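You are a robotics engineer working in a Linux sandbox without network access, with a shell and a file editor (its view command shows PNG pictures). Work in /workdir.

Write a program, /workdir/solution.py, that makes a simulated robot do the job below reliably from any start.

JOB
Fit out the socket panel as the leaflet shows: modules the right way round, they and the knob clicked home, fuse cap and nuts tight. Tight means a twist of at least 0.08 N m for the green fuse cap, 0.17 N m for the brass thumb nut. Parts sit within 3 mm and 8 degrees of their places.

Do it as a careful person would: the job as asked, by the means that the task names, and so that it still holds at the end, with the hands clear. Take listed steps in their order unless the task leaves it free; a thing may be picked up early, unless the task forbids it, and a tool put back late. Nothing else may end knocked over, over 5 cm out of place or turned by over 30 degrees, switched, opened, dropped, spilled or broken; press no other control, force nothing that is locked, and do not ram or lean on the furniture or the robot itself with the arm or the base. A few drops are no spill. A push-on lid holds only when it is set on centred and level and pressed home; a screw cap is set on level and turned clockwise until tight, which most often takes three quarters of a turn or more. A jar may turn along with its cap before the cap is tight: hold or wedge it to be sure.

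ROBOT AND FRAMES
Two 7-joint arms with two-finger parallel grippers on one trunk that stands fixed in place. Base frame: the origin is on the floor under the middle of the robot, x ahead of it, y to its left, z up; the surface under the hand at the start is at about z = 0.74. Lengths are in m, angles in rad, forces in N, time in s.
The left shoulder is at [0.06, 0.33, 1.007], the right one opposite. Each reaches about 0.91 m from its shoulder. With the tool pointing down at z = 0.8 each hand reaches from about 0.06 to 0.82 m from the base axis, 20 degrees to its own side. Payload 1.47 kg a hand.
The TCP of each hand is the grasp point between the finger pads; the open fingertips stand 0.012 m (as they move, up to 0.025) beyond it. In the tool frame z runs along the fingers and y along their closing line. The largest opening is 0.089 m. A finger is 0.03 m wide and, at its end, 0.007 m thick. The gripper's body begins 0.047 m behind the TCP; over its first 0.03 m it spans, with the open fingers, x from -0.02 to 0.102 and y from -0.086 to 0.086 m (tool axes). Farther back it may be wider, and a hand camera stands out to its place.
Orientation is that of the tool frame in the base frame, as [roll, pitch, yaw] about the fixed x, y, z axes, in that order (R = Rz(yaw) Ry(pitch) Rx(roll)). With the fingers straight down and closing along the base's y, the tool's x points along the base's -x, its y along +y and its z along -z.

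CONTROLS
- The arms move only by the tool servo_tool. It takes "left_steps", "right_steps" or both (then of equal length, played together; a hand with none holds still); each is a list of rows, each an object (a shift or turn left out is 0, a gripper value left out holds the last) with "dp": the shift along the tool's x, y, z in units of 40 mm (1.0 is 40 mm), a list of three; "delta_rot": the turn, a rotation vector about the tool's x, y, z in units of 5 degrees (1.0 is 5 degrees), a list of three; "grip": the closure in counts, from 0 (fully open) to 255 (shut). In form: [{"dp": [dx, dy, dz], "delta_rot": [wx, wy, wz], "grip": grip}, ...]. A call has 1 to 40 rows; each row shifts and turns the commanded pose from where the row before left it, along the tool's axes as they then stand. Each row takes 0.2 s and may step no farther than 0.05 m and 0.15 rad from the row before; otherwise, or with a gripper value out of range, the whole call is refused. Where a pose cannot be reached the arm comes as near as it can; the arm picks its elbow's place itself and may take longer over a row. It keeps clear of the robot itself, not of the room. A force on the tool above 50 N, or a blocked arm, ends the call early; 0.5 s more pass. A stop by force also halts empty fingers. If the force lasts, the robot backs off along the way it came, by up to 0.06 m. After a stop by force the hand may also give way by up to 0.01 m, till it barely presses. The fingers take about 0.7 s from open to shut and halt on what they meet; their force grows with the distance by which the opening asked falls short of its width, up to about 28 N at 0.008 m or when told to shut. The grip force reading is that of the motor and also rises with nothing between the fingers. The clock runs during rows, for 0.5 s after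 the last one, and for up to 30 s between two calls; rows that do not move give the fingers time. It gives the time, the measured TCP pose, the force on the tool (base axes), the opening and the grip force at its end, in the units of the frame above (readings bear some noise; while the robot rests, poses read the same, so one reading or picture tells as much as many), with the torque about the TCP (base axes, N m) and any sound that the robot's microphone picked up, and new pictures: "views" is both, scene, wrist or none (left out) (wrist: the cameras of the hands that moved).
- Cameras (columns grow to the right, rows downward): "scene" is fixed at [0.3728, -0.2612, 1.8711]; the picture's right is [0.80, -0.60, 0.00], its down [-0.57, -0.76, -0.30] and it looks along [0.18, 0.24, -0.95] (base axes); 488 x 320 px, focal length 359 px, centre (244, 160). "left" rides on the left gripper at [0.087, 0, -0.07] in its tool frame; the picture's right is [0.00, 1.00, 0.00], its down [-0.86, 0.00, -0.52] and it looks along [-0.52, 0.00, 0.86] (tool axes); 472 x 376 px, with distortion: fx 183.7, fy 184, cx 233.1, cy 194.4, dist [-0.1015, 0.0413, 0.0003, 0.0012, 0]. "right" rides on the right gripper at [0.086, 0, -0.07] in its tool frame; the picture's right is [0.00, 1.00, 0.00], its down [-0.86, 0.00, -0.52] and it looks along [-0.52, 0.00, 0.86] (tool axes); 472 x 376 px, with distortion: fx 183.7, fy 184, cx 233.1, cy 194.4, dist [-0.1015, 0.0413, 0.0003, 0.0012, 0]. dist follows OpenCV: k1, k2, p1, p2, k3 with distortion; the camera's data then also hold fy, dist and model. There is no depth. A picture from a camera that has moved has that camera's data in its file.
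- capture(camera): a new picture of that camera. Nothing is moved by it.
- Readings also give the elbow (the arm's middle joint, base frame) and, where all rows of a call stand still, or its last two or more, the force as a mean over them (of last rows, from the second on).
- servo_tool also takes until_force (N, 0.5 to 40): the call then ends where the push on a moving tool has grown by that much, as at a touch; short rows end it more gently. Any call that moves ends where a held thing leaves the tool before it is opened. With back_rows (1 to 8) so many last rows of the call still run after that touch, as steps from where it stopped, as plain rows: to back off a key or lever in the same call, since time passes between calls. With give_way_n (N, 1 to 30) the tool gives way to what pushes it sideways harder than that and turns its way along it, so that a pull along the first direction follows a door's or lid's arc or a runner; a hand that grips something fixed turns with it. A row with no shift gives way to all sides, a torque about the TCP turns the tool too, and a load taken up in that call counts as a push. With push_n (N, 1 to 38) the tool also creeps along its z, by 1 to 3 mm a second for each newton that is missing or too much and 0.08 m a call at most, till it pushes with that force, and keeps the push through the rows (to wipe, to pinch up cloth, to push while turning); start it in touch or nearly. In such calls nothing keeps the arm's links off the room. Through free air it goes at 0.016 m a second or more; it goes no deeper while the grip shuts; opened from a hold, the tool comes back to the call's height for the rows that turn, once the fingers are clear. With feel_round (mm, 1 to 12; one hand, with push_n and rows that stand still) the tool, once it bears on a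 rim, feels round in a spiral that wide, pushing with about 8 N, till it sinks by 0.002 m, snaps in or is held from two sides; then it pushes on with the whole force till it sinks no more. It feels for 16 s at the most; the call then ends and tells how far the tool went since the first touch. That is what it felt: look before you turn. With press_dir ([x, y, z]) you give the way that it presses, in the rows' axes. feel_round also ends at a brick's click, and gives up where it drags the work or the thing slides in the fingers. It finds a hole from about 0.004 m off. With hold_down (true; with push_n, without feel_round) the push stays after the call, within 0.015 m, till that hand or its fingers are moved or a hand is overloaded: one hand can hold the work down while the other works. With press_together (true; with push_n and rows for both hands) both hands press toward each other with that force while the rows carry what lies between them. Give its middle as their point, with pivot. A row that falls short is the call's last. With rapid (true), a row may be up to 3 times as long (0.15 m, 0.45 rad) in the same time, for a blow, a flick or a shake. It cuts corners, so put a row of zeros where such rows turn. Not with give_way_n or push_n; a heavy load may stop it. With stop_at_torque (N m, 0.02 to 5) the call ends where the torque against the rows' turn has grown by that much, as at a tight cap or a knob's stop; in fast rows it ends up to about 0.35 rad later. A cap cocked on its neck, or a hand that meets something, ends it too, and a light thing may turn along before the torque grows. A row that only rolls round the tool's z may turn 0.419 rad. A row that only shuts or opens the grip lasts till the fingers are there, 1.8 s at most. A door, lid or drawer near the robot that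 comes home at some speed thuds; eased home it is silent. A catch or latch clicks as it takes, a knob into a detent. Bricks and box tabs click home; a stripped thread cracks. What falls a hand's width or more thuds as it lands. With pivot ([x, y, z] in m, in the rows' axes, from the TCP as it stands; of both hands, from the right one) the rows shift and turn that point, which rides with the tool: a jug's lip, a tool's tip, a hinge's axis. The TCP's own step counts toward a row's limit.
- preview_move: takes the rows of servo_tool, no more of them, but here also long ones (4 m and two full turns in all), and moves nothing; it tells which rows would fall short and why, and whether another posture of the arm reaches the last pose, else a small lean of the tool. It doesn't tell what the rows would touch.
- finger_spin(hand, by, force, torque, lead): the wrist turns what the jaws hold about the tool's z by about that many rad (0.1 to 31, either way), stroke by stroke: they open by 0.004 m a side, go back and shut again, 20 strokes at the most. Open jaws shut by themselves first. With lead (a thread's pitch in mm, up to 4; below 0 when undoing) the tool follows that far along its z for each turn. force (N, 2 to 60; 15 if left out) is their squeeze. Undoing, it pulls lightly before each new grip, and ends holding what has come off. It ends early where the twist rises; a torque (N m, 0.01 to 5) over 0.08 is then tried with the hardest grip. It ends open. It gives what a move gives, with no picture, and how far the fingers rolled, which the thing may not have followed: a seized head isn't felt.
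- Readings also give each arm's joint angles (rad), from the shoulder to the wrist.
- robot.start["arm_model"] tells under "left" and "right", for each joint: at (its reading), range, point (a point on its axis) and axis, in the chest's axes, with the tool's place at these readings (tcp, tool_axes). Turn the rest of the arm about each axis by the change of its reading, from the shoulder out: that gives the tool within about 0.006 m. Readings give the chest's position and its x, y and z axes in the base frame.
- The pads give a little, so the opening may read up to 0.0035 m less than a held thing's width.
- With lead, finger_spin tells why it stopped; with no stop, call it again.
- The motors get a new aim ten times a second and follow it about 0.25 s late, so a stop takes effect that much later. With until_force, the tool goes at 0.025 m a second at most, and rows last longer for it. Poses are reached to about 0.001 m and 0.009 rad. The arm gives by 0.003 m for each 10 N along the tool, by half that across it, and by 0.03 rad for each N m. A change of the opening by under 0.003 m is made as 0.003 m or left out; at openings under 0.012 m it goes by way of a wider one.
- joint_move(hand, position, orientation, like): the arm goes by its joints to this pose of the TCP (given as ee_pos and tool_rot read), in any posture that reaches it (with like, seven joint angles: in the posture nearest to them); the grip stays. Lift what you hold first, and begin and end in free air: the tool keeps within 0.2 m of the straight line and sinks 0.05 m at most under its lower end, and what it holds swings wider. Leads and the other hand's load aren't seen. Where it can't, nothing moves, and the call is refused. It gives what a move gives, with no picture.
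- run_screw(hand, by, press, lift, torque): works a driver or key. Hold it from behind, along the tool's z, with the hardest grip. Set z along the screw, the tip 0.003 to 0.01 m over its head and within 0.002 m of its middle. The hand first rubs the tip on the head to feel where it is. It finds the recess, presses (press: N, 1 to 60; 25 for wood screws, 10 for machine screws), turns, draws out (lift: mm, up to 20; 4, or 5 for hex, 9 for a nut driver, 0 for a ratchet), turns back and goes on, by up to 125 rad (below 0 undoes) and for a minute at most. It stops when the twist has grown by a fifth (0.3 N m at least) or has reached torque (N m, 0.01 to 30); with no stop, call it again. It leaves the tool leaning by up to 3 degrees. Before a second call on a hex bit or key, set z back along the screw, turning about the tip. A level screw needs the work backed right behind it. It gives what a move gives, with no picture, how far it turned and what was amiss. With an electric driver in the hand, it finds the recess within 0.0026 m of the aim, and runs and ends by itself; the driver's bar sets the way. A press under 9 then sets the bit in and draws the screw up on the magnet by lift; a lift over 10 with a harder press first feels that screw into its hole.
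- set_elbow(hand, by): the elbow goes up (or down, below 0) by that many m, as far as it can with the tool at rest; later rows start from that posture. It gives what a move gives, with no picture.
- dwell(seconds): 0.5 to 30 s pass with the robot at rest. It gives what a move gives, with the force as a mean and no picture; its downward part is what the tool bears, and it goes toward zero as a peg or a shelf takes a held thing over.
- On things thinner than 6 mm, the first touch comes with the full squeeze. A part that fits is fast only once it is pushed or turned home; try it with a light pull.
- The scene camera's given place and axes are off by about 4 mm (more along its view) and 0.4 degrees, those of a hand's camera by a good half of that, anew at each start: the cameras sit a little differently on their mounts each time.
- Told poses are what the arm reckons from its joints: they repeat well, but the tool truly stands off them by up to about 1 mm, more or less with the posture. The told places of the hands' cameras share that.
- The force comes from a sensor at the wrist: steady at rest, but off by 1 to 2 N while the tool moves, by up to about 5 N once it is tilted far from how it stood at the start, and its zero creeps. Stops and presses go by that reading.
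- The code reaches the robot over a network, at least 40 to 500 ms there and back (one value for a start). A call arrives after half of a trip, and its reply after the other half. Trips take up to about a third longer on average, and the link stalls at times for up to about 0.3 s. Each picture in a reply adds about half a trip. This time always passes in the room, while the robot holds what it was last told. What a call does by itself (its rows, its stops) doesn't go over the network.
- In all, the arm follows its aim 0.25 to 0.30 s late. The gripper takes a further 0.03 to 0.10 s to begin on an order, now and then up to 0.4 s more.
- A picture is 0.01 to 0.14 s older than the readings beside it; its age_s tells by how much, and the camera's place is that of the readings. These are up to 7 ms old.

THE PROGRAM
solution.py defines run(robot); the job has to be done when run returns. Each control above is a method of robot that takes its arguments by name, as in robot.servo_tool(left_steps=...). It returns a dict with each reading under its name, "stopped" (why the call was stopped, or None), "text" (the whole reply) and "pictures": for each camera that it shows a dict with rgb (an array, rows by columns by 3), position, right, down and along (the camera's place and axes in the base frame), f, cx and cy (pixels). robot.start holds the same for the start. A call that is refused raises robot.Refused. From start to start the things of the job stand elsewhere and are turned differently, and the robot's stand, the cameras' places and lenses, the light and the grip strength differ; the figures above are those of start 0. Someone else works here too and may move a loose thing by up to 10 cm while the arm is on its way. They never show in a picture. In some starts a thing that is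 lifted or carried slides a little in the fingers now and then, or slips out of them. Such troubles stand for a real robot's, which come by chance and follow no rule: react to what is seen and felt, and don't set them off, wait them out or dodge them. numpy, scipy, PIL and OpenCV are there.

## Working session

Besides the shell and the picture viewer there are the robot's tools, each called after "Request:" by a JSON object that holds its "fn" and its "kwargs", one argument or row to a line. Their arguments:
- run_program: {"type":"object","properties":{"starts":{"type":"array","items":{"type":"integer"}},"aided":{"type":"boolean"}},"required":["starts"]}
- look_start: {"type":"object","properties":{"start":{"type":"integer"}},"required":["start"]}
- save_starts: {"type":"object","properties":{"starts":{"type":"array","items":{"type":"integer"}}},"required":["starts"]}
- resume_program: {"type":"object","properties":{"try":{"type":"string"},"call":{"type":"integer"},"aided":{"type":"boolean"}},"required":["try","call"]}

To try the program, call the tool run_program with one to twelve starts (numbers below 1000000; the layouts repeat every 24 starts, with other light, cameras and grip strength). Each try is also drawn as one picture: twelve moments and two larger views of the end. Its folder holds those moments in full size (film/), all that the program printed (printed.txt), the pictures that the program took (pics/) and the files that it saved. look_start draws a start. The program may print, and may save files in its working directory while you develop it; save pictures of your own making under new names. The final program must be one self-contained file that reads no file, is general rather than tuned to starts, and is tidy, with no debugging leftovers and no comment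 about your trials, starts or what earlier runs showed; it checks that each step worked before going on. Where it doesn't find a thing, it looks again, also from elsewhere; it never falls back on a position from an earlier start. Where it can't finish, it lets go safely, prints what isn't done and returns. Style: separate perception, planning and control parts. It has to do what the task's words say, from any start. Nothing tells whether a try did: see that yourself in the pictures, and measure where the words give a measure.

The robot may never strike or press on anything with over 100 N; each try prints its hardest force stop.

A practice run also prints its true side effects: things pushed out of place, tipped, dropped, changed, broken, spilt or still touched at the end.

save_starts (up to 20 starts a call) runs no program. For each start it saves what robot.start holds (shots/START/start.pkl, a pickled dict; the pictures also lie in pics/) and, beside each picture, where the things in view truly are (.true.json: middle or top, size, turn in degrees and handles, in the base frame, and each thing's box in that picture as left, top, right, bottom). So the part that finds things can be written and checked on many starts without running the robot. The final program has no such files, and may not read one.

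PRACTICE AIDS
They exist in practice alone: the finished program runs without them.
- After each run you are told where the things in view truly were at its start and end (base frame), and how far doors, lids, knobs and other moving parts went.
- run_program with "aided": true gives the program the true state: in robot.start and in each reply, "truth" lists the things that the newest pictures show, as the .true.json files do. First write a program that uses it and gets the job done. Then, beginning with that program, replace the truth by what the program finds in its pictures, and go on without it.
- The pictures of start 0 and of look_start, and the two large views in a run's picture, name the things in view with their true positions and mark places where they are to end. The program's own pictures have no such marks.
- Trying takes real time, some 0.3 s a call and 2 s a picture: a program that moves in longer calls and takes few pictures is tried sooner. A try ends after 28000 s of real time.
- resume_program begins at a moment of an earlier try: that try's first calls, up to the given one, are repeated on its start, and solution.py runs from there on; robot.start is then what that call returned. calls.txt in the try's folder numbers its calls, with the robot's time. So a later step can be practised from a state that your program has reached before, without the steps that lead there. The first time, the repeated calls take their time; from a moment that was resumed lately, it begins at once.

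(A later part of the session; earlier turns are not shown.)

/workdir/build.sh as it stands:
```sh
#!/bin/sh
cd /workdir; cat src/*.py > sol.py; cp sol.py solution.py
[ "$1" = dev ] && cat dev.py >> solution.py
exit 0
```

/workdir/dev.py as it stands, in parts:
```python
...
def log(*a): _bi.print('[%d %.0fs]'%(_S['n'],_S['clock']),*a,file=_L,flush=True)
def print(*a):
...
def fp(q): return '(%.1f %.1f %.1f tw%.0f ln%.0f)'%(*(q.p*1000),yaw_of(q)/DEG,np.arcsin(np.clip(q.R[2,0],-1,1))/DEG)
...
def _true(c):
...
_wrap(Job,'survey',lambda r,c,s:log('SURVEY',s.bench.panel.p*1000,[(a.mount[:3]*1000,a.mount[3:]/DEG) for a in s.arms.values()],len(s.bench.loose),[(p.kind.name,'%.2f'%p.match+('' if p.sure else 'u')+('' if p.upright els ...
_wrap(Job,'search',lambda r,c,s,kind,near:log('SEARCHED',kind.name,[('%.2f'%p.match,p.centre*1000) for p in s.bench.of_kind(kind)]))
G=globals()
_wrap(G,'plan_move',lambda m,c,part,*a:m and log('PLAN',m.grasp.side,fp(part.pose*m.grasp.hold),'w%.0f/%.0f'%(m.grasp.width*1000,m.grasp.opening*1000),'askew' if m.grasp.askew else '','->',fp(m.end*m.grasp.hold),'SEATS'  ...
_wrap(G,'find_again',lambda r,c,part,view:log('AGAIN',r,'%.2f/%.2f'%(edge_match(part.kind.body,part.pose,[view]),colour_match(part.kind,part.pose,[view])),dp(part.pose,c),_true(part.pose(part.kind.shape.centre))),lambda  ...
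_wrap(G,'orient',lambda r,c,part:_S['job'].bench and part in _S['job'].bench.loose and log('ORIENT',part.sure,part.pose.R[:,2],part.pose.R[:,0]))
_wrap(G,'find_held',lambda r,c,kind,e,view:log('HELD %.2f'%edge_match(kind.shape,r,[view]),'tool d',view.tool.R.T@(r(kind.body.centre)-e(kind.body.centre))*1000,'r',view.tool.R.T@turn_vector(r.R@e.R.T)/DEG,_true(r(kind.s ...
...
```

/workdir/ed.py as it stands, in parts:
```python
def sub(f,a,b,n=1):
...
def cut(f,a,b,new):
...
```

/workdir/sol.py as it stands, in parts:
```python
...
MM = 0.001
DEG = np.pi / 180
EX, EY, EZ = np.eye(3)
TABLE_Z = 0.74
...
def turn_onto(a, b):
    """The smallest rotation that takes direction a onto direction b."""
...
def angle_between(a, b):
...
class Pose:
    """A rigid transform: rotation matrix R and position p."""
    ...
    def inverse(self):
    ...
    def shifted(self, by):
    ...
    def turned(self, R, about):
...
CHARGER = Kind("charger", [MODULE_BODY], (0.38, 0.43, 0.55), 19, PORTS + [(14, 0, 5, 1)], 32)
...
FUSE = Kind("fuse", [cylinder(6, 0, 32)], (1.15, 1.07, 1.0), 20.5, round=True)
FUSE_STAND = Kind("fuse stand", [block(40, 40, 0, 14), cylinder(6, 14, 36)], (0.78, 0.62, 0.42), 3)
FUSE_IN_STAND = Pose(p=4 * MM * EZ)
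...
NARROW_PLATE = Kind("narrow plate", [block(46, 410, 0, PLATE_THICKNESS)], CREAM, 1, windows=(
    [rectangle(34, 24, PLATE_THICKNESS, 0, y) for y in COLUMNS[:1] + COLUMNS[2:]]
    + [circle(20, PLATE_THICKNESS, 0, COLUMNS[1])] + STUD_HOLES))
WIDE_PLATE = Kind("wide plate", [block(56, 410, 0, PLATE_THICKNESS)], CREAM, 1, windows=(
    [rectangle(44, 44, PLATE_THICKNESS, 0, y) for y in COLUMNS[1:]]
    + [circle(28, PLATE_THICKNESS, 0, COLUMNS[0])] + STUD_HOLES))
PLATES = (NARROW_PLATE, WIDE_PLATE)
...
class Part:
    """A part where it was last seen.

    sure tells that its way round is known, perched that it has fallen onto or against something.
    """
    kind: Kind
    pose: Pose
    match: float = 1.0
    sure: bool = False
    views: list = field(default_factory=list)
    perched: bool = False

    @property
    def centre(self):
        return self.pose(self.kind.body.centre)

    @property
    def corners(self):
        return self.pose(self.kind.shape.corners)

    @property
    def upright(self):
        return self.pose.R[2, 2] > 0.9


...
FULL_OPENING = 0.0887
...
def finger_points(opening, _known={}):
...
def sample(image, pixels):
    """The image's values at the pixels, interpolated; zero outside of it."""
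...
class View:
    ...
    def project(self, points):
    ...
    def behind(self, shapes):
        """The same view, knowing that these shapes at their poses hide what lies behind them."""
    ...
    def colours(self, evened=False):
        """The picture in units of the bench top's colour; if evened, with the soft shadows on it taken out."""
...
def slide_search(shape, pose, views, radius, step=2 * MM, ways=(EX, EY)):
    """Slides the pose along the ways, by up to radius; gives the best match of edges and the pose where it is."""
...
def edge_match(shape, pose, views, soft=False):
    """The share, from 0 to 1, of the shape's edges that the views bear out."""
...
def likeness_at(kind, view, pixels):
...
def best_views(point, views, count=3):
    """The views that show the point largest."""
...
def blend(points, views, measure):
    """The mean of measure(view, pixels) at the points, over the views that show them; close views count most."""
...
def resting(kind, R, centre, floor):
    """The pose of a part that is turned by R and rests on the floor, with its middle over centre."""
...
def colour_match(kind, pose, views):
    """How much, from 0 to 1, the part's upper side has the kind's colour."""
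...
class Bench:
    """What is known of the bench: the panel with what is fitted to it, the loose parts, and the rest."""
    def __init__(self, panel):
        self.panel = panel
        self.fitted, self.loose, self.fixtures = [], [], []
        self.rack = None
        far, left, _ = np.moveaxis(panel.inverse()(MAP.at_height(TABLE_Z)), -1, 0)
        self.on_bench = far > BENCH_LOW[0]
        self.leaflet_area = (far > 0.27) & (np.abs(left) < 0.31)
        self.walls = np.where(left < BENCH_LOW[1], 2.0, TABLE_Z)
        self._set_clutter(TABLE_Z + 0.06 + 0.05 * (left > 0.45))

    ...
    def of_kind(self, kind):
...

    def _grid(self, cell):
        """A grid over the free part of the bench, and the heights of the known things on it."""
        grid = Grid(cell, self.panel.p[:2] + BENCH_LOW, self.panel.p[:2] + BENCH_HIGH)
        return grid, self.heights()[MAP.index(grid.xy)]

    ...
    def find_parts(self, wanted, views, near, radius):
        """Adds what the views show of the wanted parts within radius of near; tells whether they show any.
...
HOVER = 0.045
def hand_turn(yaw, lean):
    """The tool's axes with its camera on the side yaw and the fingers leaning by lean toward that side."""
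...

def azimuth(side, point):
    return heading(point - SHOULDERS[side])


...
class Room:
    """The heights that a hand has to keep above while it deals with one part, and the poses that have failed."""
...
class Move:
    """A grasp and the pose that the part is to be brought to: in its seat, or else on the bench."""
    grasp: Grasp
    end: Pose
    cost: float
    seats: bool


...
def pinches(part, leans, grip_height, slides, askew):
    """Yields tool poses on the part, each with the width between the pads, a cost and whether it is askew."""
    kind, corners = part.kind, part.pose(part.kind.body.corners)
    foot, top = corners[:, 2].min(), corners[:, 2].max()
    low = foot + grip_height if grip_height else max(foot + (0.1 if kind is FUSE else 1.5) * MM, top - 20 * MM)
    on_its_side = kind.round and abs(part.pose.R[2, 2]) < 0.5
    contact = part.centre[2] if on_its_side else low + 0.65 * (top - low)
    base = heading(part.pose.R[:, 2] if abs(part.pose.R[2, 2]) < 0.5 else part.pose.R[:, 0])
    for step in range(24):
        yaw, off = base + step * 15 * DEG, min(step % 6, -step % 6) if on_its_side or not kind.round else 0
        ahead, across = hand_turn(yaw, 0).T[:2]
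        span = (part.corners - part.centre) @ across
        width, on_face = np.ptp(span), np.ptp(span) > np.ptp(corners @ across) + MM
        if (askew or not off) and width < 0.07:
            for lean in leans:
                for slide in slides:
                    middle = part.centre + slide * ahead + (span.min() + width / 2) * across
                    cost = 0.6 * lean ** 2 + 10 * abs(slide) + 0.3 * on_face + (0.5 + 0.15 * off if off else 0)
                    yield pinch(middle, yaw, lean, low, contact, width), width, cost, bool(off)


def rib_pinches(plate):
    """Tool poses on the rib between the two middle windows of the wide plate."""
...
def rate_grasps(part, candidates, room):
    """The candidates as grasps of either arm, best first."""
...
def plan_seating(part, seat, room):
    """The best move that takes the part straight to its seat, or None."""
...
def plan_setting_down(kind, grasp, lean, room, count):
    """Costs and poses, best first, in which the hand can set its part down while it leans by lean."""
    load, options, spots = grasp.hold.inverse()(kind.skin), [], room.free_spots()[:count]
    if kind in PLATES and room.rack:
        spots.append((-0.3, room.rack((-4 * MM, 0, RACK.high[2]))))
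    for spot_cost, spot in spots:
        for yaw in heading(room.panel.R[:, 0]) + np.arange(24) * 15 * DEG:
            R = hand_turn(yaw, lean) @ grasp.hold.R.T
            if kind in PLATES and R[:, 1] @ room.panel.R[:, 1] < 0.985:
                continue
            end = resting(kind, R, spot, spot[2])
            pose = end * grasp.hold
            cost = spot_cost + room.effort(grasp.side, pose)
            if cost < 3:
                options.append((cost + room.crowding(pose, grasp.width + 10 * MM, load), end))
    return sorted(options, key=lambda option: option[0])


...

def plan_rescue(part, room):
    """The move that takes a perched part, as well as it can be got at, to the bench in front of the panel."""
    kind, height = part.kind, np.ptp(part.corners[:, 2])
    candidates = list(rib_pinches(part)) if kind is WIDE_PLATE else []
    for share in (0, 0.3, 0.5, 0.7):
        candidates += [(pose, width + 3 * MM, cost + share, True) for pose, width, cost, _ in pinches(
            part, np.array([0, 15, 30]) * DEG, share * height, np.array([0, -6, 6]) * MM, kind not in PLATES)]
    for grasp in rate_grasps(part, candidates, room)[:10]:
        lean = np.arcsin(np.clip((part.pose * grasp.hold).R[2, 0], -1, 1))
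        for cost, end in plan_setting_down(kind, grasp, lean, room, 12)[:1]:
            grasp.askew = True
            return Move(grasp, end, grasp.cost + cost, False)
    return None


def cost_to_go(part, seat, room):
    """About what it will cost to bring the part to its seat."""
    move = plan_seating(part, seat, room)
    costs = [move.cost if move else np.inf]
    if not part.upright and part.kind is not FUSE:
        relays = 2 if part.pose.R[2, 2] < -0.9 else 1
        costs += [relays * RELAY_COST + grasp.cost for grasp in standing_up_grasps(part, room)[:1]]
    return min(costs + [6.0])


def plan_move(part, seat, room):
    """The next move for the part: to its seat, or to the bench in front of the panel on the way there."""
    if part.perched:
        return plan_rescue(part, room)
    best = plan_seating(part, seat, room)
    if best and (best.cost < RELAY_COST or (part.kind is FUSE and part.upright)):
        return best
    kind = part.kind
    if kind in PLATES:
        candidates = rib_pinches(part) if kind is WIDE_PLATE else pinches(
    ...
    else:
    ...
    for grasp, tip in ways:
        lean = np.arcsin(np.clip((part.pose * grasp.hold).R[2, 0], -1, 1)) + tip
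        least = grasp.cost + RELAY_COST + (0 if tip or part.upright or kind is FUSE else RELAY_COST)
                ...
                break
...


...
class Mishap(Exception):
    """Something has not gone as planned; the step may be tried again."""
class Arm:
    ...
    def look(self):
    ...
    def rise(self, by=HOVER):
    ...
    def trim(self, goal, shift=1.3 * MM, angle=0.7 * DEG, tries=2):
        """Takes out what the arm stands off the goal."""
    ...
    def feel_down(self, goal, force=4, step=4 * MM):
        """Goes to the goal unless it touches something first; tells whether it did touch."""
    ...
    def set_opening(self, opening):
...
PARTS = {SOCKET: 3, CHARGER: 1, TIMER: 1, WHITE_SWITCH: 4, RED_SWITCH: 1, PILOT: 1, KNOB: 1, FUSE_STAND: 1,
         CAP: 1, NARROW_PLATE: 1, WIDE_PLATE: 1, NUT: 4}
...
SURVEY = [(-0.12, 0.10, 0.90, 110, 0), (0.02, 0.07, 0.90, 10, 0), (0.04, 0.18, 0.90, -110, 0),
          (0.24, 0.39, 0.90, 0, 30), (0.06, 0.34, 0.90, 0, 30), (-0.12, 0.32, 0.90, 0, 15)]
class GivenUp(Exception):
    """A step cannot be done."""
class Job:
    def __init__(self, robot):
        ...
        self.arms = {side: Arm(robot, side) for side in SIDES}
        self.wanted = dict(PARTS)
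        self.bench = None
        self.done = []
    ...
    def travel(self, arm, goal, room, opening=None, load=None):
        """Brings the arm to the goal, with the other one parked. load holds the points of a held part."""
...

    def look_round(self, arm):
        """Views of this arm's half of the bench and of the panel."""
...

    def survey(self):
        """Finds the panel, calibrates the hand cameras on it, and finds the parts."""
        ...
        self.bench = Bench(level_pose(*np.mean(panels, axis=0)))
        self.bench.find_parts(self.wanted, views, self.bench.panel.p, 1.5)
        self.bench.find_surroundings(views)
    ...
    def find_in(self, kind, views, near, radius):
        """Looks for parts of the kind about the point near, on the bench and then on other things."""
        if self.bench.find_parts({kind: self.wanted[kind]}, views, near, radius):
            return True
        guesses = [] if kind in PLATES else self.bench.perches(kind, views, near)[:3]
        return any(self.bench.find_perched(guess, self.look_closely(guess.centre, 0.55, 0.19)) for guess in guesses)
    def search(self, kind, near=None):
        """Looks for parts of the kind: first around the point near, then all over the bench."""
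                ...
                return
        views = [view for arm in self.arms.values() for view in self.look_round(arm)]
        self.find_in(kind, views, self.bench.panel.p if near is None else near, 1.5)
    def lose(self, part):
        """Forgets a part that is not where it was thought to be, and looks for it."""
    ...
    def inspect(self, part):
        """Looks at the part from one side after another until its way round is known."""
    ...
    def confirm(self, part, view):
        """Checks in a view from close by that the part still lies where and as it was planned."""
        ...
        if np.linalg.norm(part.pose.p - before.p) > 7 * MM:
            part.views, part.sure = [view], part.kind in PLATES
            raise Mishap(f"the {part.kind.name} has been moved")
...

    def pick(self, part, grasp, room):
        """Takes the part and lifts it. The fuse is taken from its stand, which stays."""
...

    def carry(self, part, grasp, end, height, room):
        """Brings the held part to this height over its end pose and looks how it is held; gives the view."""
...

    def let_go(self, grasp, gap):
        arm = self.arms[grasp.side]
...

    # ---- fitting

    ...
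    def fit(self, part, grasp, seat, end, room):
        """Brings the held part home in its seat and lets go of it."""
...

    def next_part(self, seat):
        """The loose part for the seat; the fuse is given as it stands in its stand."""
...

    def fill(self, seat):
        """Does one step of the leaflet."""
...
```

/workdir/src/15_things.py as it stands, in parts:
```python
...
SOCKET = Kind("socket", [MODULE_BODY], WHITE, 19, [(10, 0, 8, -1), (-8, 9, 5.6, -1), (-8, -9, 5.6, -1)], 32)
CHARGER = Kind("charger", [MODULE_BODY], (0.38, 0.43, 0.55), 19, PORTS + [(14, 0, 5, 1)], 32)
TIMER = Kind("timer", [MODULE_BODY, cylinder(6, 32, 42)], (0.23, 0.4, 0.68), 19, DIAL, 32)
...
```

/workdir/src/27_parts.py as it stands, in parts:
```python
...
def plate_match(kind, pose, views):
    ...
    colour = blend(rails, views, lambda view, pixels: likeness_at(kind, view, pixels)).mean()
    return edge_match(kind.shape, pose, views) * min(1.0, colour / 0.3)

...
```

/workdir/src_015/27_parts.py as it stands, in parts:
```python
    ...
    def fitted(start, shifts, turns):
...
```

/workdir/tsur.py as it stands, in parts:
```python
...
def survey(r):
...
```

```bash
cd /workdir && cat > e.py <<'EOF'
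from ed import *
sub('15_things.py','''    sure tells that its way round is known, perched that it has fallen onto or against something.
''','''    sure tells that its way round is known, perched that it has fallen onto or against something.
    stand is the part that it stands in.
''')
sub('15_things.py','''    perched: bool = False
''','''    perched: bool = False
    stand: object = None
''')
sub('29_bench.py','''        self.rack = None
''','''        self.rack, self.fuse_in_stand = None, True
''')
sub('29_bench.py','''    def _grid(self''','''    def sees_fuse_in_stand(self, views):
        for stand in self.of_kind(FUSE_STAND):
            pose = stand.pose * FUSE_IN_STAND
            near = [view.behind([(FUSE_STAND.body, stand.pose)]) for view in best_views(pose(FUSE.shape.high), views)]
            self.fuse_in_stand = slide_search(FUSE.body, pose, near, MM, MM)[0] > 0.26
        return self.fuse_in_stand

    def _grid(self''')
sub('30_plan.py','''def azimuth(side''','''def lean_to_camera(pose):
    return float(np.arcsin(np.clip(pose.R[2, 0], -1, 1)))


def azimuth(side''')
sub('30_plan.py','''        width, on_face = np.ptp(span), np.ptp(span) > np.ptp(corners @ across) + MM
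''','''        width = np.ptp(span)
        awkward = width > (2 * kind.size[0] if kind is FUSE else np.ptp(corners @ across) + MM)
''')
sub('30_plan.py','0.3 * on_face','0.3 * awkward')
sub('30_plan.py','if kind in PLATES and room.rack:','if kind in PLATES and room.rack and not grasp.askew:')
cut('30_plan.py','def plan_rescue','def cost_to_go','''def plan_rescue(part, room):
    """The best grasp on a perched part, or None."""
    kind, height = part.kind, np.ptp(part.corners[:, 2])
    candidates = [(*rib[:3], True) for rib in rib_pinches(part)] if kind is WIDE_PLATE and part.upright else []
    for share in (0, 0.3, 0.5, 0.7):
        candidates += [(pose, width + 3 * MM, cost + share, True) for pose, width, cost, _ in pinches(
            part, np.array([0, 15, 30]) * DEG, share * height, np.array([0, -6, 6]) * MM, kind not in PLATES)]
    return next(iter(rate_grasps(part, candidates, room)), None)


''')
sub('30_plan.py','''    if part.perched:
        return plan_rescue(part, room)
''','')
sub('30_plan.py','lean = np.arcsin(np.clip((part.pose * grasp.hold).R[2, 0], -1, 1)) + tip','lean = lean_to_camera(part.pose * grasp.hold) + tip')
J='50_job.py'
sub(J,'''        self.wanted = dict(PARTS)
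''','''        self.wanted = {**PARTS, FUSE: 1}
''')
sub(J,'self.bench.find_parts(self.wanted, views,','self.bench.find_parts(PARTS, views,')
cut(J,'    def look_round','    def survey','''    def look_round(self, arm, wander=0.0):
        """Views of this arm's half of the bench and of the panel, taken up to wander to the side of the usual."""
        room, views = Room(self.bench), []
        mirror = 1 if arm.side == "left" else -1
        for far, left, z, twisted, lean in SURVEY:
            place = np.r_[self.bench.panel((far, mirror * (left - wander * self.random.random()), 0))[:2], z]
            yaw = azimuth(arm.side, place) + mirror * twisted * DEG
            self.travel(arm, Pose(hand_turn(yaw, lean * DEG), place), room, FULL_OPENING)
            views.append(arm.look())
        return views

''')
sub(J,'for view in self.look_round(arm)]','for view in self.look_round(arm, 0.08)]')
sub(J,'''        if self.bench.find_parts({kind: self.wanted[kind]}, views, near, radius):
            return True
        guesses = [] if kind in PLATES else''','''        if kind is FUSE and self.bench.sees_fuse_in_stand(views):
            return True
        if self.bench.find_parts({kind: self.wanted[kind]}, views, near, radius):
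            return True
        guesses = [] if kind in PLATES else''')
sub(J,'part.views, part.sure = [view], part.kind in PLATES','part.views, part.sure = [view], part.kind in (*PLATES, FUSE)')
cut(J,'    def pick(','    def carry(','''    def approach(self, part, grasp, room):
        """Brings the open fingers round the part; gives the pose that they were aimed at."""
        arm = self.arms[grasp.side]
        self.travel(arm, (part.pose * grasp.hold).shifted(HOVER * EZ), room, grasp.opening)
        if not part.perched:
            self.confirm(part.stand or part, arm.look())
        if part.stand:
            part.pose.p = part.stand.pose(FUSE_IN_STAND.p)
        goal = part.pose * grasp.hold
        above = goal.shifted((part.corners[:, 2].max() + 6 * MM - goal(finger_points(grasp.opening))[:, 2].min()) * EZ)
        arm.move(above, rest=1)
        arm.trim(above)
        thin = np.ptp(part.corners[:, 2]) < 7 * MM  # then the fingertips have to stand on the bench
        if arm.feel_down(goal.shifted(-2 * MM * thin * EZ), 5, 2 * MM if thin else 4 * MM):
            if arm.pose.p[2] - goal.p[2] > (6 if part.perched else 3) * MM:
                raise Mishap(f"the fingers met something on their way to the {part.kind.name}")
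            if not thin:
                arm.rise(MM)
        return goal

    def pick(self, part, grasp, room):
        """Takes the part and lifts it."""
        arm = self.arms[grasp.side]
        goal = self.approach(part, grasp, room)
        arm.set_opening(0)
        if part.stand:
            part.stand, self.bench.fuse_in_stand = None, False
            self.bench.loose.append(part)
        if arm.opening < 0.5 * part.kind.size.min() if grasp.askew else abs(arm.opening - grasp.width) > 4 * MM:
            arm.set_opening(max(grasp.opening, arm.opening + 4 * MM))
            arm.rise()
            self.lose(part)
            raise Mishap(f"the fingers did not close on the {part.kind.name} as planned")
        stood_off = goal.R.T @ (arm.pose.p - goal.p) * (1, 0, 1)  # the pads centre the part between them
        grasp.hold, grasp.width = grasp.hold * Pose(p=stood_off), arm.opening
        if part.kind in PLATES and arm.opening < 0.02 and abs(grasp.hold.R[1, 1]) < 0.5:  # held by its faces
            face, pad = part.pose.R[:, 2], goal.R[:, 1]
            grasp.hold = part.pose.turned(turn_onto(face, pad * np.sign(pad @ face)), part.centre).inverse() * goal
        if part.perched and arm.feel_down(arm.aim.shifted(0.02 * EZ), 7):
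            arm.set_opening(max(grasp.opening, arm.opening + 4 * MM))
            raise Mishap(f"what was taken for the {part.kind.name} does not come away")
        self.held = part, grasp
        arm.rise(0.03)

''')
cut(J,'    def let_go(','    # ---- fitting','''    def let_go(self, grasp, gap, aside=0.0):
        arm = self.arms[grasp.side]
        arm.set_opening(grasp.width + 2 * gap)
        self.held = None
        arm.move(arm.aim.shifted(HOVER * EZ + aside), step=0.02)

    def set_down(self, part, grasp, end, room):
        """Puts the held part on the bench. A plate that is held on edge is tipped onto its back."""
        arm, unsure = self.arms[grasp.side], (20 if grasp.askew else 6) * MM
        self.carry(part, grasp, end, 0.03, room)
        goal, floor = end * grasp.hold, end(part.kind.body.corners)[:, 2].min()
        if not arm.feel_down(goal.shifted(8 * MM * EZ), 5):
            arm.feel_down(goal.shifted(-unsure * EZ), 3, 2 * MM)
        if arm.pose.p[2] - goal.p[2] > unsure + 6 * MM:
            raise Mishap(f"something lies where the {part.kind.name} was to be put down")
        part.pose = resting(part.kind, end.R, (arm.pose * grasp.hold.inverse())(part.kind.body.centre), floor)
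        part.views, part.sure = [], part.sure and not grasp.askew
        on_edge = part.kind in PLATES and abs(end.R[2, 2]) < 0.5
        self.let_go(grasp, 6 * MM, -0.06 * on_edge * end.R[:, 2] * (1, 1, 0))
        if grasp.askew:
            self.lose(part)

    def put_aside(self, part, grasp, failed):
        """Puts the held part on the bench wherever there is room, and looks how it has come to lie."""
        room, grasp.askew = Room(self.bench, part, failed), True
        places = plan_setting_down(part.kind, grasp, lean_to_camera(self.arms[grasp.side].pose), room, 12)
        if not places:
            raise GivenUp(f"there is no place to put down the {part.kind.name}")
        failed.append(places[0][1] * grasp.hold)
        self.set_down(part, grasp, places[0][1], room)
        failed.pop()

''')
cut(J,'    def next_part(','    def fill(','''    # ---- the steps of the leaflet

    def next_part(self, seat):
        """The loose part for the seat; the fuse is given as it stands in its stand."""
        def sought():
            return FUSE_STAND if seat.kind is FUSE and self.bench.fuse_in_stand else seat.kind

        for _ in range(3):
            if not self.bench.of_kind(sought()):
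                self.search(sought())
        if not self.bench.of_kind(sought()):
            raise GivenUp(f"the {seat.kind.name} was not found")
        in_front = np.array([self.bench.panel.p[0] - 0.16, 0, TABLE_Z])
        part = min(self.bench.of_kind(sought()), key=lambda p: np.linalg.norm(p.centre - in_front) - p.perched)
        return Part(FUSE, part.pose * FUSE_IN_STAND, sure=True, stand=part) if part.kind is FUSE_STAND else part

    def recover(self, failed):
        """Lifts the hands clear; puts down a part that is still held, and looks for one that has fallen."""
        for arm in self.arms.values():
            if not arm.parked:
                arm.aim = arm.pose
                arm.rise(0.03)
        for part in [part for part in self.bench.loose if part.perched and not self.held]:
            self.lose(part)
        if self.held:
            part, grasp = self.held
            arm = self.arms[grasp.side]
            part.pose = arm.pose * grasp.hold.inverse()
            if arm.opening > 0.5 * grasp.width:
                return self.put_aside(part, grasp, failed)
            self.held = None
            self.lose(part)

    def advance(self, seat, failed):
        """Makes the next move with a part for the seat; tells whether the part is now fitted.

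        The pose that the hand is on its way to is kept in failed until it has done its work there.
        """
        part = self.next_part(seat)
        self.inspect(part)
        room = Room(self.bench, part.stand or part, failed)
        move = plan_move(part, seat, room)
        if move is None:
            raise GivenUp(f"the {part.kind.name} is out of reach")
        failed.append(part.pose * move.grasp.hold)
        self.pick(part, move.grasp, room)
        failed.pop()
        if move.end is None:
            self.put_aside(part, move.grasp, failed)
            return False
        failed.append(move.end * move.grasp.hold)
        if move.seats:
            self.fit(part, move.grasp, seat, move.end, room)
            self.bench.loose.remove(part)
        else:
            self.set_down(part, move.grasp, move.end, room)
        failed.pop()
        return move.seats

''')
sub('30_plan.py','''    """The best grasp on a perched part, or None."""''','''    """The move that takes a perched part as well as it can be got at, or None."""''')
sub('30_plan.py','''    return next(iter(rate_grasps(part, candidates, room)), None)''','''    return next((Move(grasp, None, grasp.cost, False) for grasp in rate_grasps(part, candidates, room)), None)''')
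sub('30_plan.py','''    best = plan_seating(part, seat, room)
    if best and (best.cost < RELAY''','''    if part.perched:
        return plan_rescue(part, room)
    best = plan_seating(part, seat, room)
    if best and (best.cost < RELAY''')
sub('30_plan.py','''    """A grasp and the pose that the part is to be brought to: in its seat, or else on the bench."""''','''    """A grasp and the pose that the part is to be brought to: in its seat, on the bench, or None for anywhere."""''')
sub('dev.py',"fp(m.end*m.grasp.hold)","m.end and fp(m.end*m.grasp.hold)")
sub('dev.py',"lambda r,c,s,kind,near:log('SEARCHED',kind.name,[('%.2f'%p.match,p.centre*1000) for p in s.bench.of_kind(kind)])","lambda r,c,s,kind,near=None:log('SEARCHED',kind.name,s.bench.fuse_in_stand if kind is FUSE else '',[('%.2f'%p.match,'P'*p.perched,p.centre*1000,_true(p.pose(kind.shape.centre))) for p in s.bench.of_kind(kind)])")
sub('dev.py',"G=globals()\n","G=globals()\n_wrap(Bench,'perches',lambda r,c,s,kind,views,near:log('PERCHES',[('%.2f'%p.match,(p.centre*1000).round()) for p in r[:4]]))\n_wrap(G,'examine_perched',lambda r,c,kind,place,views:log('PERCHED %.2f'%r.match,r.centre*1000,'tilt %.0f'%(angle_between(r.pose.R[:,2],EZ)/DEG),_true(r.pose(kind.shape.centre))))\n")
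EOF
python e.py && ./build.sh && python -c "import sol" && cat tsur.py tplan.py && python -m pyflakes sol.py 2>&1 | head
```

```text
from prep import *
import time,sys,glob,json,os
NM={'socket':'socket','charger':'charger','timer':'timer module','white switch':'white switch','red switch':'red','pilot light':'pilot','timer knob':'knob','fuse stand':'cartridge','fuse cap':'cap','thumb nut':'nut','narrow plate':'narrow','wide plate':'wide'}
def survey(r):
    if r.startswith('008'):
        d=get(r);return [x['v'] for x in d['data'] if x['tag'] in('calib','survey')],d['panel']['left'],d['truth']
    X=[load(r,'v%03d'%k) for k in range(12)];m={}
    for k in range(12,400):
        if len(m)==2 or not os.path.exists(f'runs/{r}/v{k:03d}.pkl'): break
        x=load(r,'v%03d'%k);m[x['cam']]=x['mount'];P=Pose(*x['panel'])
    for side in SIDES:
        if side not in m: m[side]=calibrate([mkview(x) for x in X if x['cam']==side],P)[0]
    T={}
    for x in X:
        for t in x['truth']: T[tuple(np.round(t['centre'],2))]=t
    return [mkview(x,m[x['cam']]) for x in X],P,list(T.values())
if __name__=='__main__':
  for r in sys.argv[1:]:
    vs,P,T=survey(r);b=Bench(P);t0=time.time();b.find_parts(dict(PARTS),vs);out=[]
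    for p in b.loose:
        t=[t for t in T if NM[p.kind.name] in t['name'] and np.linalg.norm(np.array(t['centre'][:2])-p.centre[:2])<.006]
        bad=''
        if not t: bad='?'
        elif p.kind not in PLATES and p.kind is not FUSE_STAND:
            t=t[0];dirv=p.pose.R[:,2] if t['tilt']>45 else -p.pose.R[:,1]
            if (t['tilt']<45)!=p.upright or (not(p.kind.round and p.upright) and abs(wrap(heading(dirv)-t['yaw']*DEG))>6*DEG): bad='!!' if p.sure else '~'
        out.append('%s%.2f%s'%(p.kind.name[:2]+p.kind.name[-1],p.match,bad))
    print(r,len(b.loose),'%.0fs'%(time.time()-t0),' '.join(out),'MISSING',[k.name for k in PARTS if len(b.of_kind(k))<PARTS[k]])
from tsur import *
def desc(m,part):
    a=part.pose*m.grasp.hold;b=m.end*m.grasp.hold;s=m.grasp.side
    f=lambda q:'(%d,%d tw%d ln%d)'%(q.p[0]*100,q.p[1]*100,twist(s,q)/DEG,round(np.arcsin(q.R[2,0])/DEG))
    return '%s%s%s w%d+%d g%.2f->%s%s %.2f'%(s[0].upper(),f(a),'ask' if m.grasp.askew else '',m.grasp.width*1000+.5,(m.grasp.opening-m.grasp.width)*500,m.grasp.cost,f(b),'FIT' if m.seats else '',m.cost)
if __name__=='__main__':
  for r in sys.argv[1:]:
    vs,P,T=survey(r)
    b=Bench(P);b.find_parts(dict(PARTS),vs);b.find_surroundings(vs);print(r,len(b.loose))
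    for seat in LEAFLET:
        if seat.kind is FUSE:
            st=b.of_kind(FUSE_STAND)[0];b.loose.remove(st);b.fixtures.append((FUSE_STAND.body,st.pose));b.loose.append(Part(FUSE,st.pose*FUSE_IN_STAND))
        if not b.of_kind(seat.kind): print('missing',seat);continue
        part=b.of_kind(seat.kind)[0];out=[];t0=time.time()
        for k in range(4):
            room=Room(b,part);m=plan_move(part,seat,room)
            if m is None: out.append('NONE');break
            out.append(desc(m,part));part.pose=m.end
            if m.seats: break
        b.loose.remove(part);b.fitted.append((seat.kind,seat.pose));print(' ',seat.kind.name[:8],'%.1fs'%(time.time()-t0),' | '.join(out))
python3.13: No module named pyflakes
```

```bash
cd /workdir && sed -i 's/b.find_parts(dict(PARTS),vs)/b.find_parts(dict(PARTS),vs,P.p,1.5)/' tsur.py tplan.py && (python tsur.py 017_start4 017_start5 017_start6 017_start7 017_start8 017_start9 022_start16 > /tmp/a.txt & python tsur.py 017_start10 017_start11 017_start12 017_start13 017_start14 017_start15 015_start1 015_start2 > /tmp/b.txt; wait; cat /tmp/a.txt /tmp/b.txt)
```

```text
017_start4 20 16s nae0.74 wie0.70 tib0.65 tht0.59? fup0.59 sot0.59 tht0.58? pit0.57 whh0.57~ reh0.57 sot0.55 sot0.54 tht0.53 fud0.53 whh0.51 tht0.49? tir0.49 whh0.48 whh0.47 chr0.44 MISSING []
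017_start5 20 15s nae0.70 wie0.66 sot0.61 tib0.60 whh0.57 sot0.56 tht0.56? sot0.54 fup0.53 pit0.53 reh0.52 whh0.51 tht0.50 fud0.50 whh0.49 tht0.49? whh0.48 tht0.47? tir0.45 chr0.32 MISSING []
017_start6 20 14s nae0.73 wie0.72 tht0.65 tib0.62 fup0.62 tht0.62 reh0.61~ tht0.60? sot0.60 sot0.56 tht0.55 pit0.54 tir0.53 sot0.52 fud0.52 whh0.51 whh0.51~ whh0.50 whh0.43 chr0.34 MISSING []
017_start7 20 16s nae0.74 wie0.72 fup0.66 tht0.62? tib0.60 reh0.59~ tht0.58 sot0.57 sot0.57 tht0.56? fud0.55 sot0.54 whh0.54 pit0.51 whh0.50 tir0.50 tht0.48? whh0.43 whh0.42 chr0.36 MISSING []
017_start8 20 15s nae0.72 wie0.67 tht0.64 whh0.63 fup0.61 pit0.61 tht0.60 tib0.58 tht0.58 whh0.57 whh0.57~ reh0.56 sot0.56 whh0.55 fud0.51 sot0.51 tht0.48? tir0.47 sot0.45 chr0.34 MISSING []
017_start9 20 14s nae0.75 wie0.69 fup0.65 fud0.63 reh0.62 tht0.61 sot0.60 tht0.59? pit0.59 tht0.59? tib0.58 sot0.55 whh0.53 tht0.49? sot0.49 tir0.49 whh0.42 whh0.42~ whh0.40 chr0.36 MISSING []
022_start16 20 25s nae0.68 fup0.67 whh0.66 tht0.61 pit0.60 fud0.59 tht0.59? wie0.55 whh0.55~ reh0.55 sot0.55 tir0.53 whh0.52 sot0.51 whh0.50 sot0.50 tib0.48 tht0.47? tht0.46 chr0.38 MISSING []
017_start10 20 15s nae0.74 wie0.73 tht0.61 tht0.59? tht0.58? whh0.57 whh0.56 sot0.56 sot0.55 tht0.54? sot0.53 fud0.53 fup0.52 tib0.52 reh0.51 pit0.48 tir0.46 whh0.38 whh0.38~ chr0.27 MISSING []
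017_start11 20 14s nae0.69 wie0.67 fup0.59 whh0.58 tib0.57 sot0.55 sot0.55 whh0.54~ reh0.53 tht0.53 tht0.52? tht0.50 tht0.50? fud0.49 whh0.47 sot0.45 tir0.45 pit0.44 whh0.34 chr0.27 MISSING []
017_start12 20 26s nae0.73 wie0.62 tib0.56 reh0.55 tht0.55 tht0.54? fud0.54 fup0.54 sot0.54 pit0.54 whh0.53 sot0.52 whh0.51~ sot0.50 tht0.50? tht0.49? whh0.49 tir0.45 whh0.45 chr0.28 MISSING []
017_start13 20 15s nae0.71 wie0.68 tib0.62 tht0.60? tht0.58 sot0.55 reh0.54 fud0.54 sot0.53 fup0.52 tht0.52? sot0.51 pit0.50 whh0.50 tht0.50? whh0.49 whh0.49 tir0.45 whh0.33 chr0.30 MISSING []
017_start14 20 15s nae0.73 wie0.71 fup0.64 sot0.64 tht0.63? tib0.60 whh0.60 sot0.59 sot0.58 pit0.57 fud0.56 reh0.53 whh0.52 tir0.51 tht0.50? tht0.49 tht0.47 whh0.46 whh0.42 chr0.40 MISSING []
017_start15 20 14s nae0.72 wie0.70 fup0.58 sot0.58 tht0.58 tht0.57? sot0.57 tib0.56 tht0.52? reh0.51 sot0.50 fud0.50 whh0.48 tht0.48? whh0.48 whh0.44 tir0.44 pit0.42 whh0.39 chr0.23 MISSING []
015_start1 20 16s nae0.65 wie0.63 fup0.62 tht0.60? tht0.60 whh0.58 tht0.58? sot0.56 reh0.55 sot0.55 fud0.55 sot0.54 tir0.54 tht0.53? whh0.52 tib0.52 whh0.50 whh0.50~ pit0.42 chr0.40 MISSING []
015_start2 20 15s nae0.72 wie0.71 tib0.62 whh0.60 tht0.59? tht0.58 fup0.57 reh0.56 whh0.54 tht0.54? whh0.53 pit0.53 sot0.52 sot0.52 sot0.52 fud0.52 tht0.48? tir0.45 whh0.45 chr0.39 MISSING []
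```

```bash
cd /workdir && cat > t11.py <<'EOF'
from tsur import *
for r in sys.argv[1:]:
    vs,P,T=survey(r);b=Bench(P);b.find_parts({CHARGER:1,NARROW_PLATE:1,WIDE_PLATE:1},vs,P.p,1.5);out=[]
    for p in b.loose:
        if p.kind in PLATES:
            near=best_views(p.centre,vs,5);k=p.kind
            rails=p.pose([(x*(k.size[0]/2-3*MM),y,4*MM) for x in(-1,1) for y in np.linspace(-.2,.2,40)])
            out.append('%s %.2f'%(k.name[0],blend(rails,near,lambda v,px:likeness_at(k,v,px)).mean()))
        else:
            near=best_views(p.centre,vs);k=p.kind
            pts=p.pose(k.body.centre+(k.body.points-k.body.centre)*.75);pts=pts[pts[:,2]>=np.percentile(pts[:,2],70)-1e-4]
            out.append('CH %.2f e%.2f c%.2f %s %s'%(p.match,edge_match(k.body,p.pose,near),colour_match(k,p.pose,near),'up' if p.upright else 'ly',[np.median(sample(v.colours(),v.project(pts)),axis=0).round(2).tolist() for v in near[:2]]))
    print(r,sorted(out))
EOF
(python t11.py 017_start4 017_start5 017_start6 017_start7 017_start8 017_start9 022_start16 > /tmp/a.txt & python t11.py 017_start10 017_start11 017_start12 017_start13 017_start14 017_start15 015_start1 015_start2 > /tmp/b.txt; wait; cat /tmp/a.txt /tmp/b.txt) | sed 's/\(\.[0-9][0-9]\)[0-9]*/\1/g'
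```

```text
017_start4 ['CH 0.44 e0.70 c0.40 up [[0.54, 0.58, 0.64]]', 'n 0.83', 'w 0.66']
017_start5 ['CH 0.32 e0.63 c0.26 up [[0.62, 0.64, 0.73], [0.61, 0.62, 0.68]]', 'n 0.85', 'w 0.48']
017_start6 ['CH 0.34 e0.54 c0.40 up [[0.52, 0.56, 0.62], [0.46, 0.49, 0.54]]', 'n 0.84', 'w 0.48']
017_start7 ['CH 0.36 e0.61 c0.35 up [[0.54, 0.56, 0.62], [0.56, 0.60, 0.66]]', 'n 0.88', 'w 0.54']
017_start8 ['CH 0.34 e0.59 c0.32 up [[0.50, 0.55, 0.58], [0.51, 0.55, 0.60]]', 'n 0.84', 'w 0.47']
017_start9 ['CH 0.36 e0.56 c0.41 up [[0.56, 0.60, 0.68], [0.56, 0.60, 0.66]]', 'n 0.82', 'w 0.51']
022_start16 ['CH 0.38 e0.60 c0.40 up [[0.46, 0.50, 0.56], [0.56, 0.60, 0.66]]', 'n 0.86', 'w 0.48']
017_start10 ['CH 0.27 e0.56 c0.24 up [[0.57, 0.60, 0.64], [0.54, 0.55, 0.58]]', 'n 0.75', 'w 0.44']
017_start11 ['CH 0.27 e0.51 c0.29 up [[0.57, 0.60, 0.66], [0.56, 0.60, 0.64]]', 'n 0.88', 'w 0.50']
017_start12 ['CH 0.28 e0.50 c0.33 up [[0.51, 0.55, 0.61], [0.56, 0.60, 0.66]]', 'n 0.78', 'w 0.20']
017_start13 ['CH 0.30 e0.56 c0.33 up [[0.56, 0.60, 0.64], [0.50, 0.54, 0.58]]', 'n 0.82', 'w 0.48']
017_start14 ['CH 0.40 e0.66 c0.40 up [[0.43, 0.46, 0.50], [0.60, 0.63, 0.70]]', 'n 0.89', 'w 0.48']
017_start15 ['CH 0.23 e0.47 c0.25 up [[0.60, 0.62, 0.69], [0.58, 0.61, 0.67]]', 'n 0.82', 'w 0.24']
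015_start1 ['CH 0.40 e0.66 c0.36 up [[0.54, 0.57, 0.63]]', 'n 0.85', 'w 0.47']
015_start2 ['CH 0.39 e0.63 c0.39 up [[0.51, 0.56, 0.63], [0.56, 0.60, 0.66]]', 'n 0.86', 'w 0.48']
```

```bash
cd /workdir && cat > e.py <<'EOF'
from ed import *
sub('27_parts.py','min(1.0, colour / 0.3)','min(1.0, colour / 0.2)')
sub('15_things.py','(0.38, 0.43, 0.55)','(0.43, 0.47, 0.57)')
EOF
python e.py && ./build.sh && (python tplate.py > /tmp/c.txt; python tsur.py 017_start4 017_start5 017_start6 017_start7 017_start8 022_start16 > /tmp/a.txt ) & cd /workdir; sleep 3; python tsur.py 017_start9 017_start10 017_start11 017_start12 017_start13 017_start14 017_start15 015_start1 015_start2 > /tmp/b.txt; wait; cat /tmp/c.txt; cat /tmp/a.txt /tmp/b.txt | awk '{printf "%s %s %s ",$1,$2,$3; for(i=4;i<=NF;i++) if($i~/^(chr|nae|wie)|!!|MISS|\[/) printf "%s ",$i; print ""}'
```

```text
022_start16 (306, 307, 308) [('0.47', True, array([566., -81., 788.]), array([-0.68, -0.01,  0.73]), array([-0.01,  1.  ,  0.  ]))] [([0.566, -0.082, 0.789], -89.0, 44)] 11.8s
022_start16 (312, 313, 314) [('0.43', True, array([567., -56., 788.]), array([-1.  , -0.01,  0.03]), array([-0.01,  1.  , -0.03]))] [([0.567, -0.08, 0.793], -89.0, 90)] 13.5s
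022_start16 (318, 319, 320) [('0.56', True, array([569., -98., 791.]), array([1.  , 0.02, 0.05]), array([-0.02,  1.  , -0.  ]))] [([0.567, -0.08, 0.793], -89.0, 90)] 12.0s
022_start16 (309, 310, 311) [('0.55', True, array([567., -81., 788.]), array([-0.69, -0.01,  0.73]), array([-0.01,  1.  ,  0.  ]))] [([0.566, -0.082, 0.789], -89.0, 44)] 12.4s
017_start12 (68, 69, 70) [('0.39', True, array([661.,  25., 751.]), array([-0.33, -0.01,  0.94]), array([-0.  ,  1.  ,  0.01]))] [([0.66, 0.024, 0.753], -90.0, 12)] 10.8s
017_start11 (87, 88) [('0.73', False, array([695.,  24., 756.]), array([0., 0., 1.]), array([ 0.04,  1.  , -0.  ]))] [([0.695, 0.023, 0.756], -92.0, 0)] 1.2s
015_start2 (85, 86) [('0.76', False, array([706., -79., 756.]), array([-0., -0.,  1.]), array([0.02, 1.  , 0.  ]))] [([0.705, -0.079, 0.756], -91.0, 0)] 1.0s
017_start4 20 15s nae0.74 wie0.70 chr0.56 MISSING [] 
017_start5 20 15s nae0.70 wie0.66 chr0.42 MISSING [] 
017_start6 20 16s nae0.73 wie0.72 chr0.41 MISSING [] 
017_start7 20 15s nae0.74 wie0.72 chr0.46 MISSING [] 
017_start8 20 15s nae0.72 wie0.67 chr0.44 MISSING [] 
022_start16 20 24s nae0.68 wie0.55 chr0.47 MISSING [] 
017_start9 20 18s nae0.75 wie0.69 chr0.43 MISSING [] 
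017_start10 20 18s nae0.74 wie0.73 chr0.36 MISSING [] 
017_start11 20 18s nae0.69 wie0.67 chr0.36 MISSING [] 
017_start12 20 15s nae0.73 wie0.64 chr0.36 MISSING [] 
017_start13 20 15s nae0.71 wie0.68 chr0.43 MISSING [] 
017_start14 20 16s nae0.73 wie0.71 chr0.47 MISSING [] 
017_start15 20 16s nae0.72 wie0.70 chr0.31 MISSING [] 
015_start1 20 15s nae0.65 wie0.63 chr0.51 MISSING [] 
015_start2 20 15s nae0.72 wie0.71 chr0.49 MISSING [] 
```

```bash
cd /workdir && ./build.sh dev && python -c "
import ast;ast.parse(open('solution.py').read())" && rm -rf src_023 && cp -r src src_023
```

```text
(no output)
```

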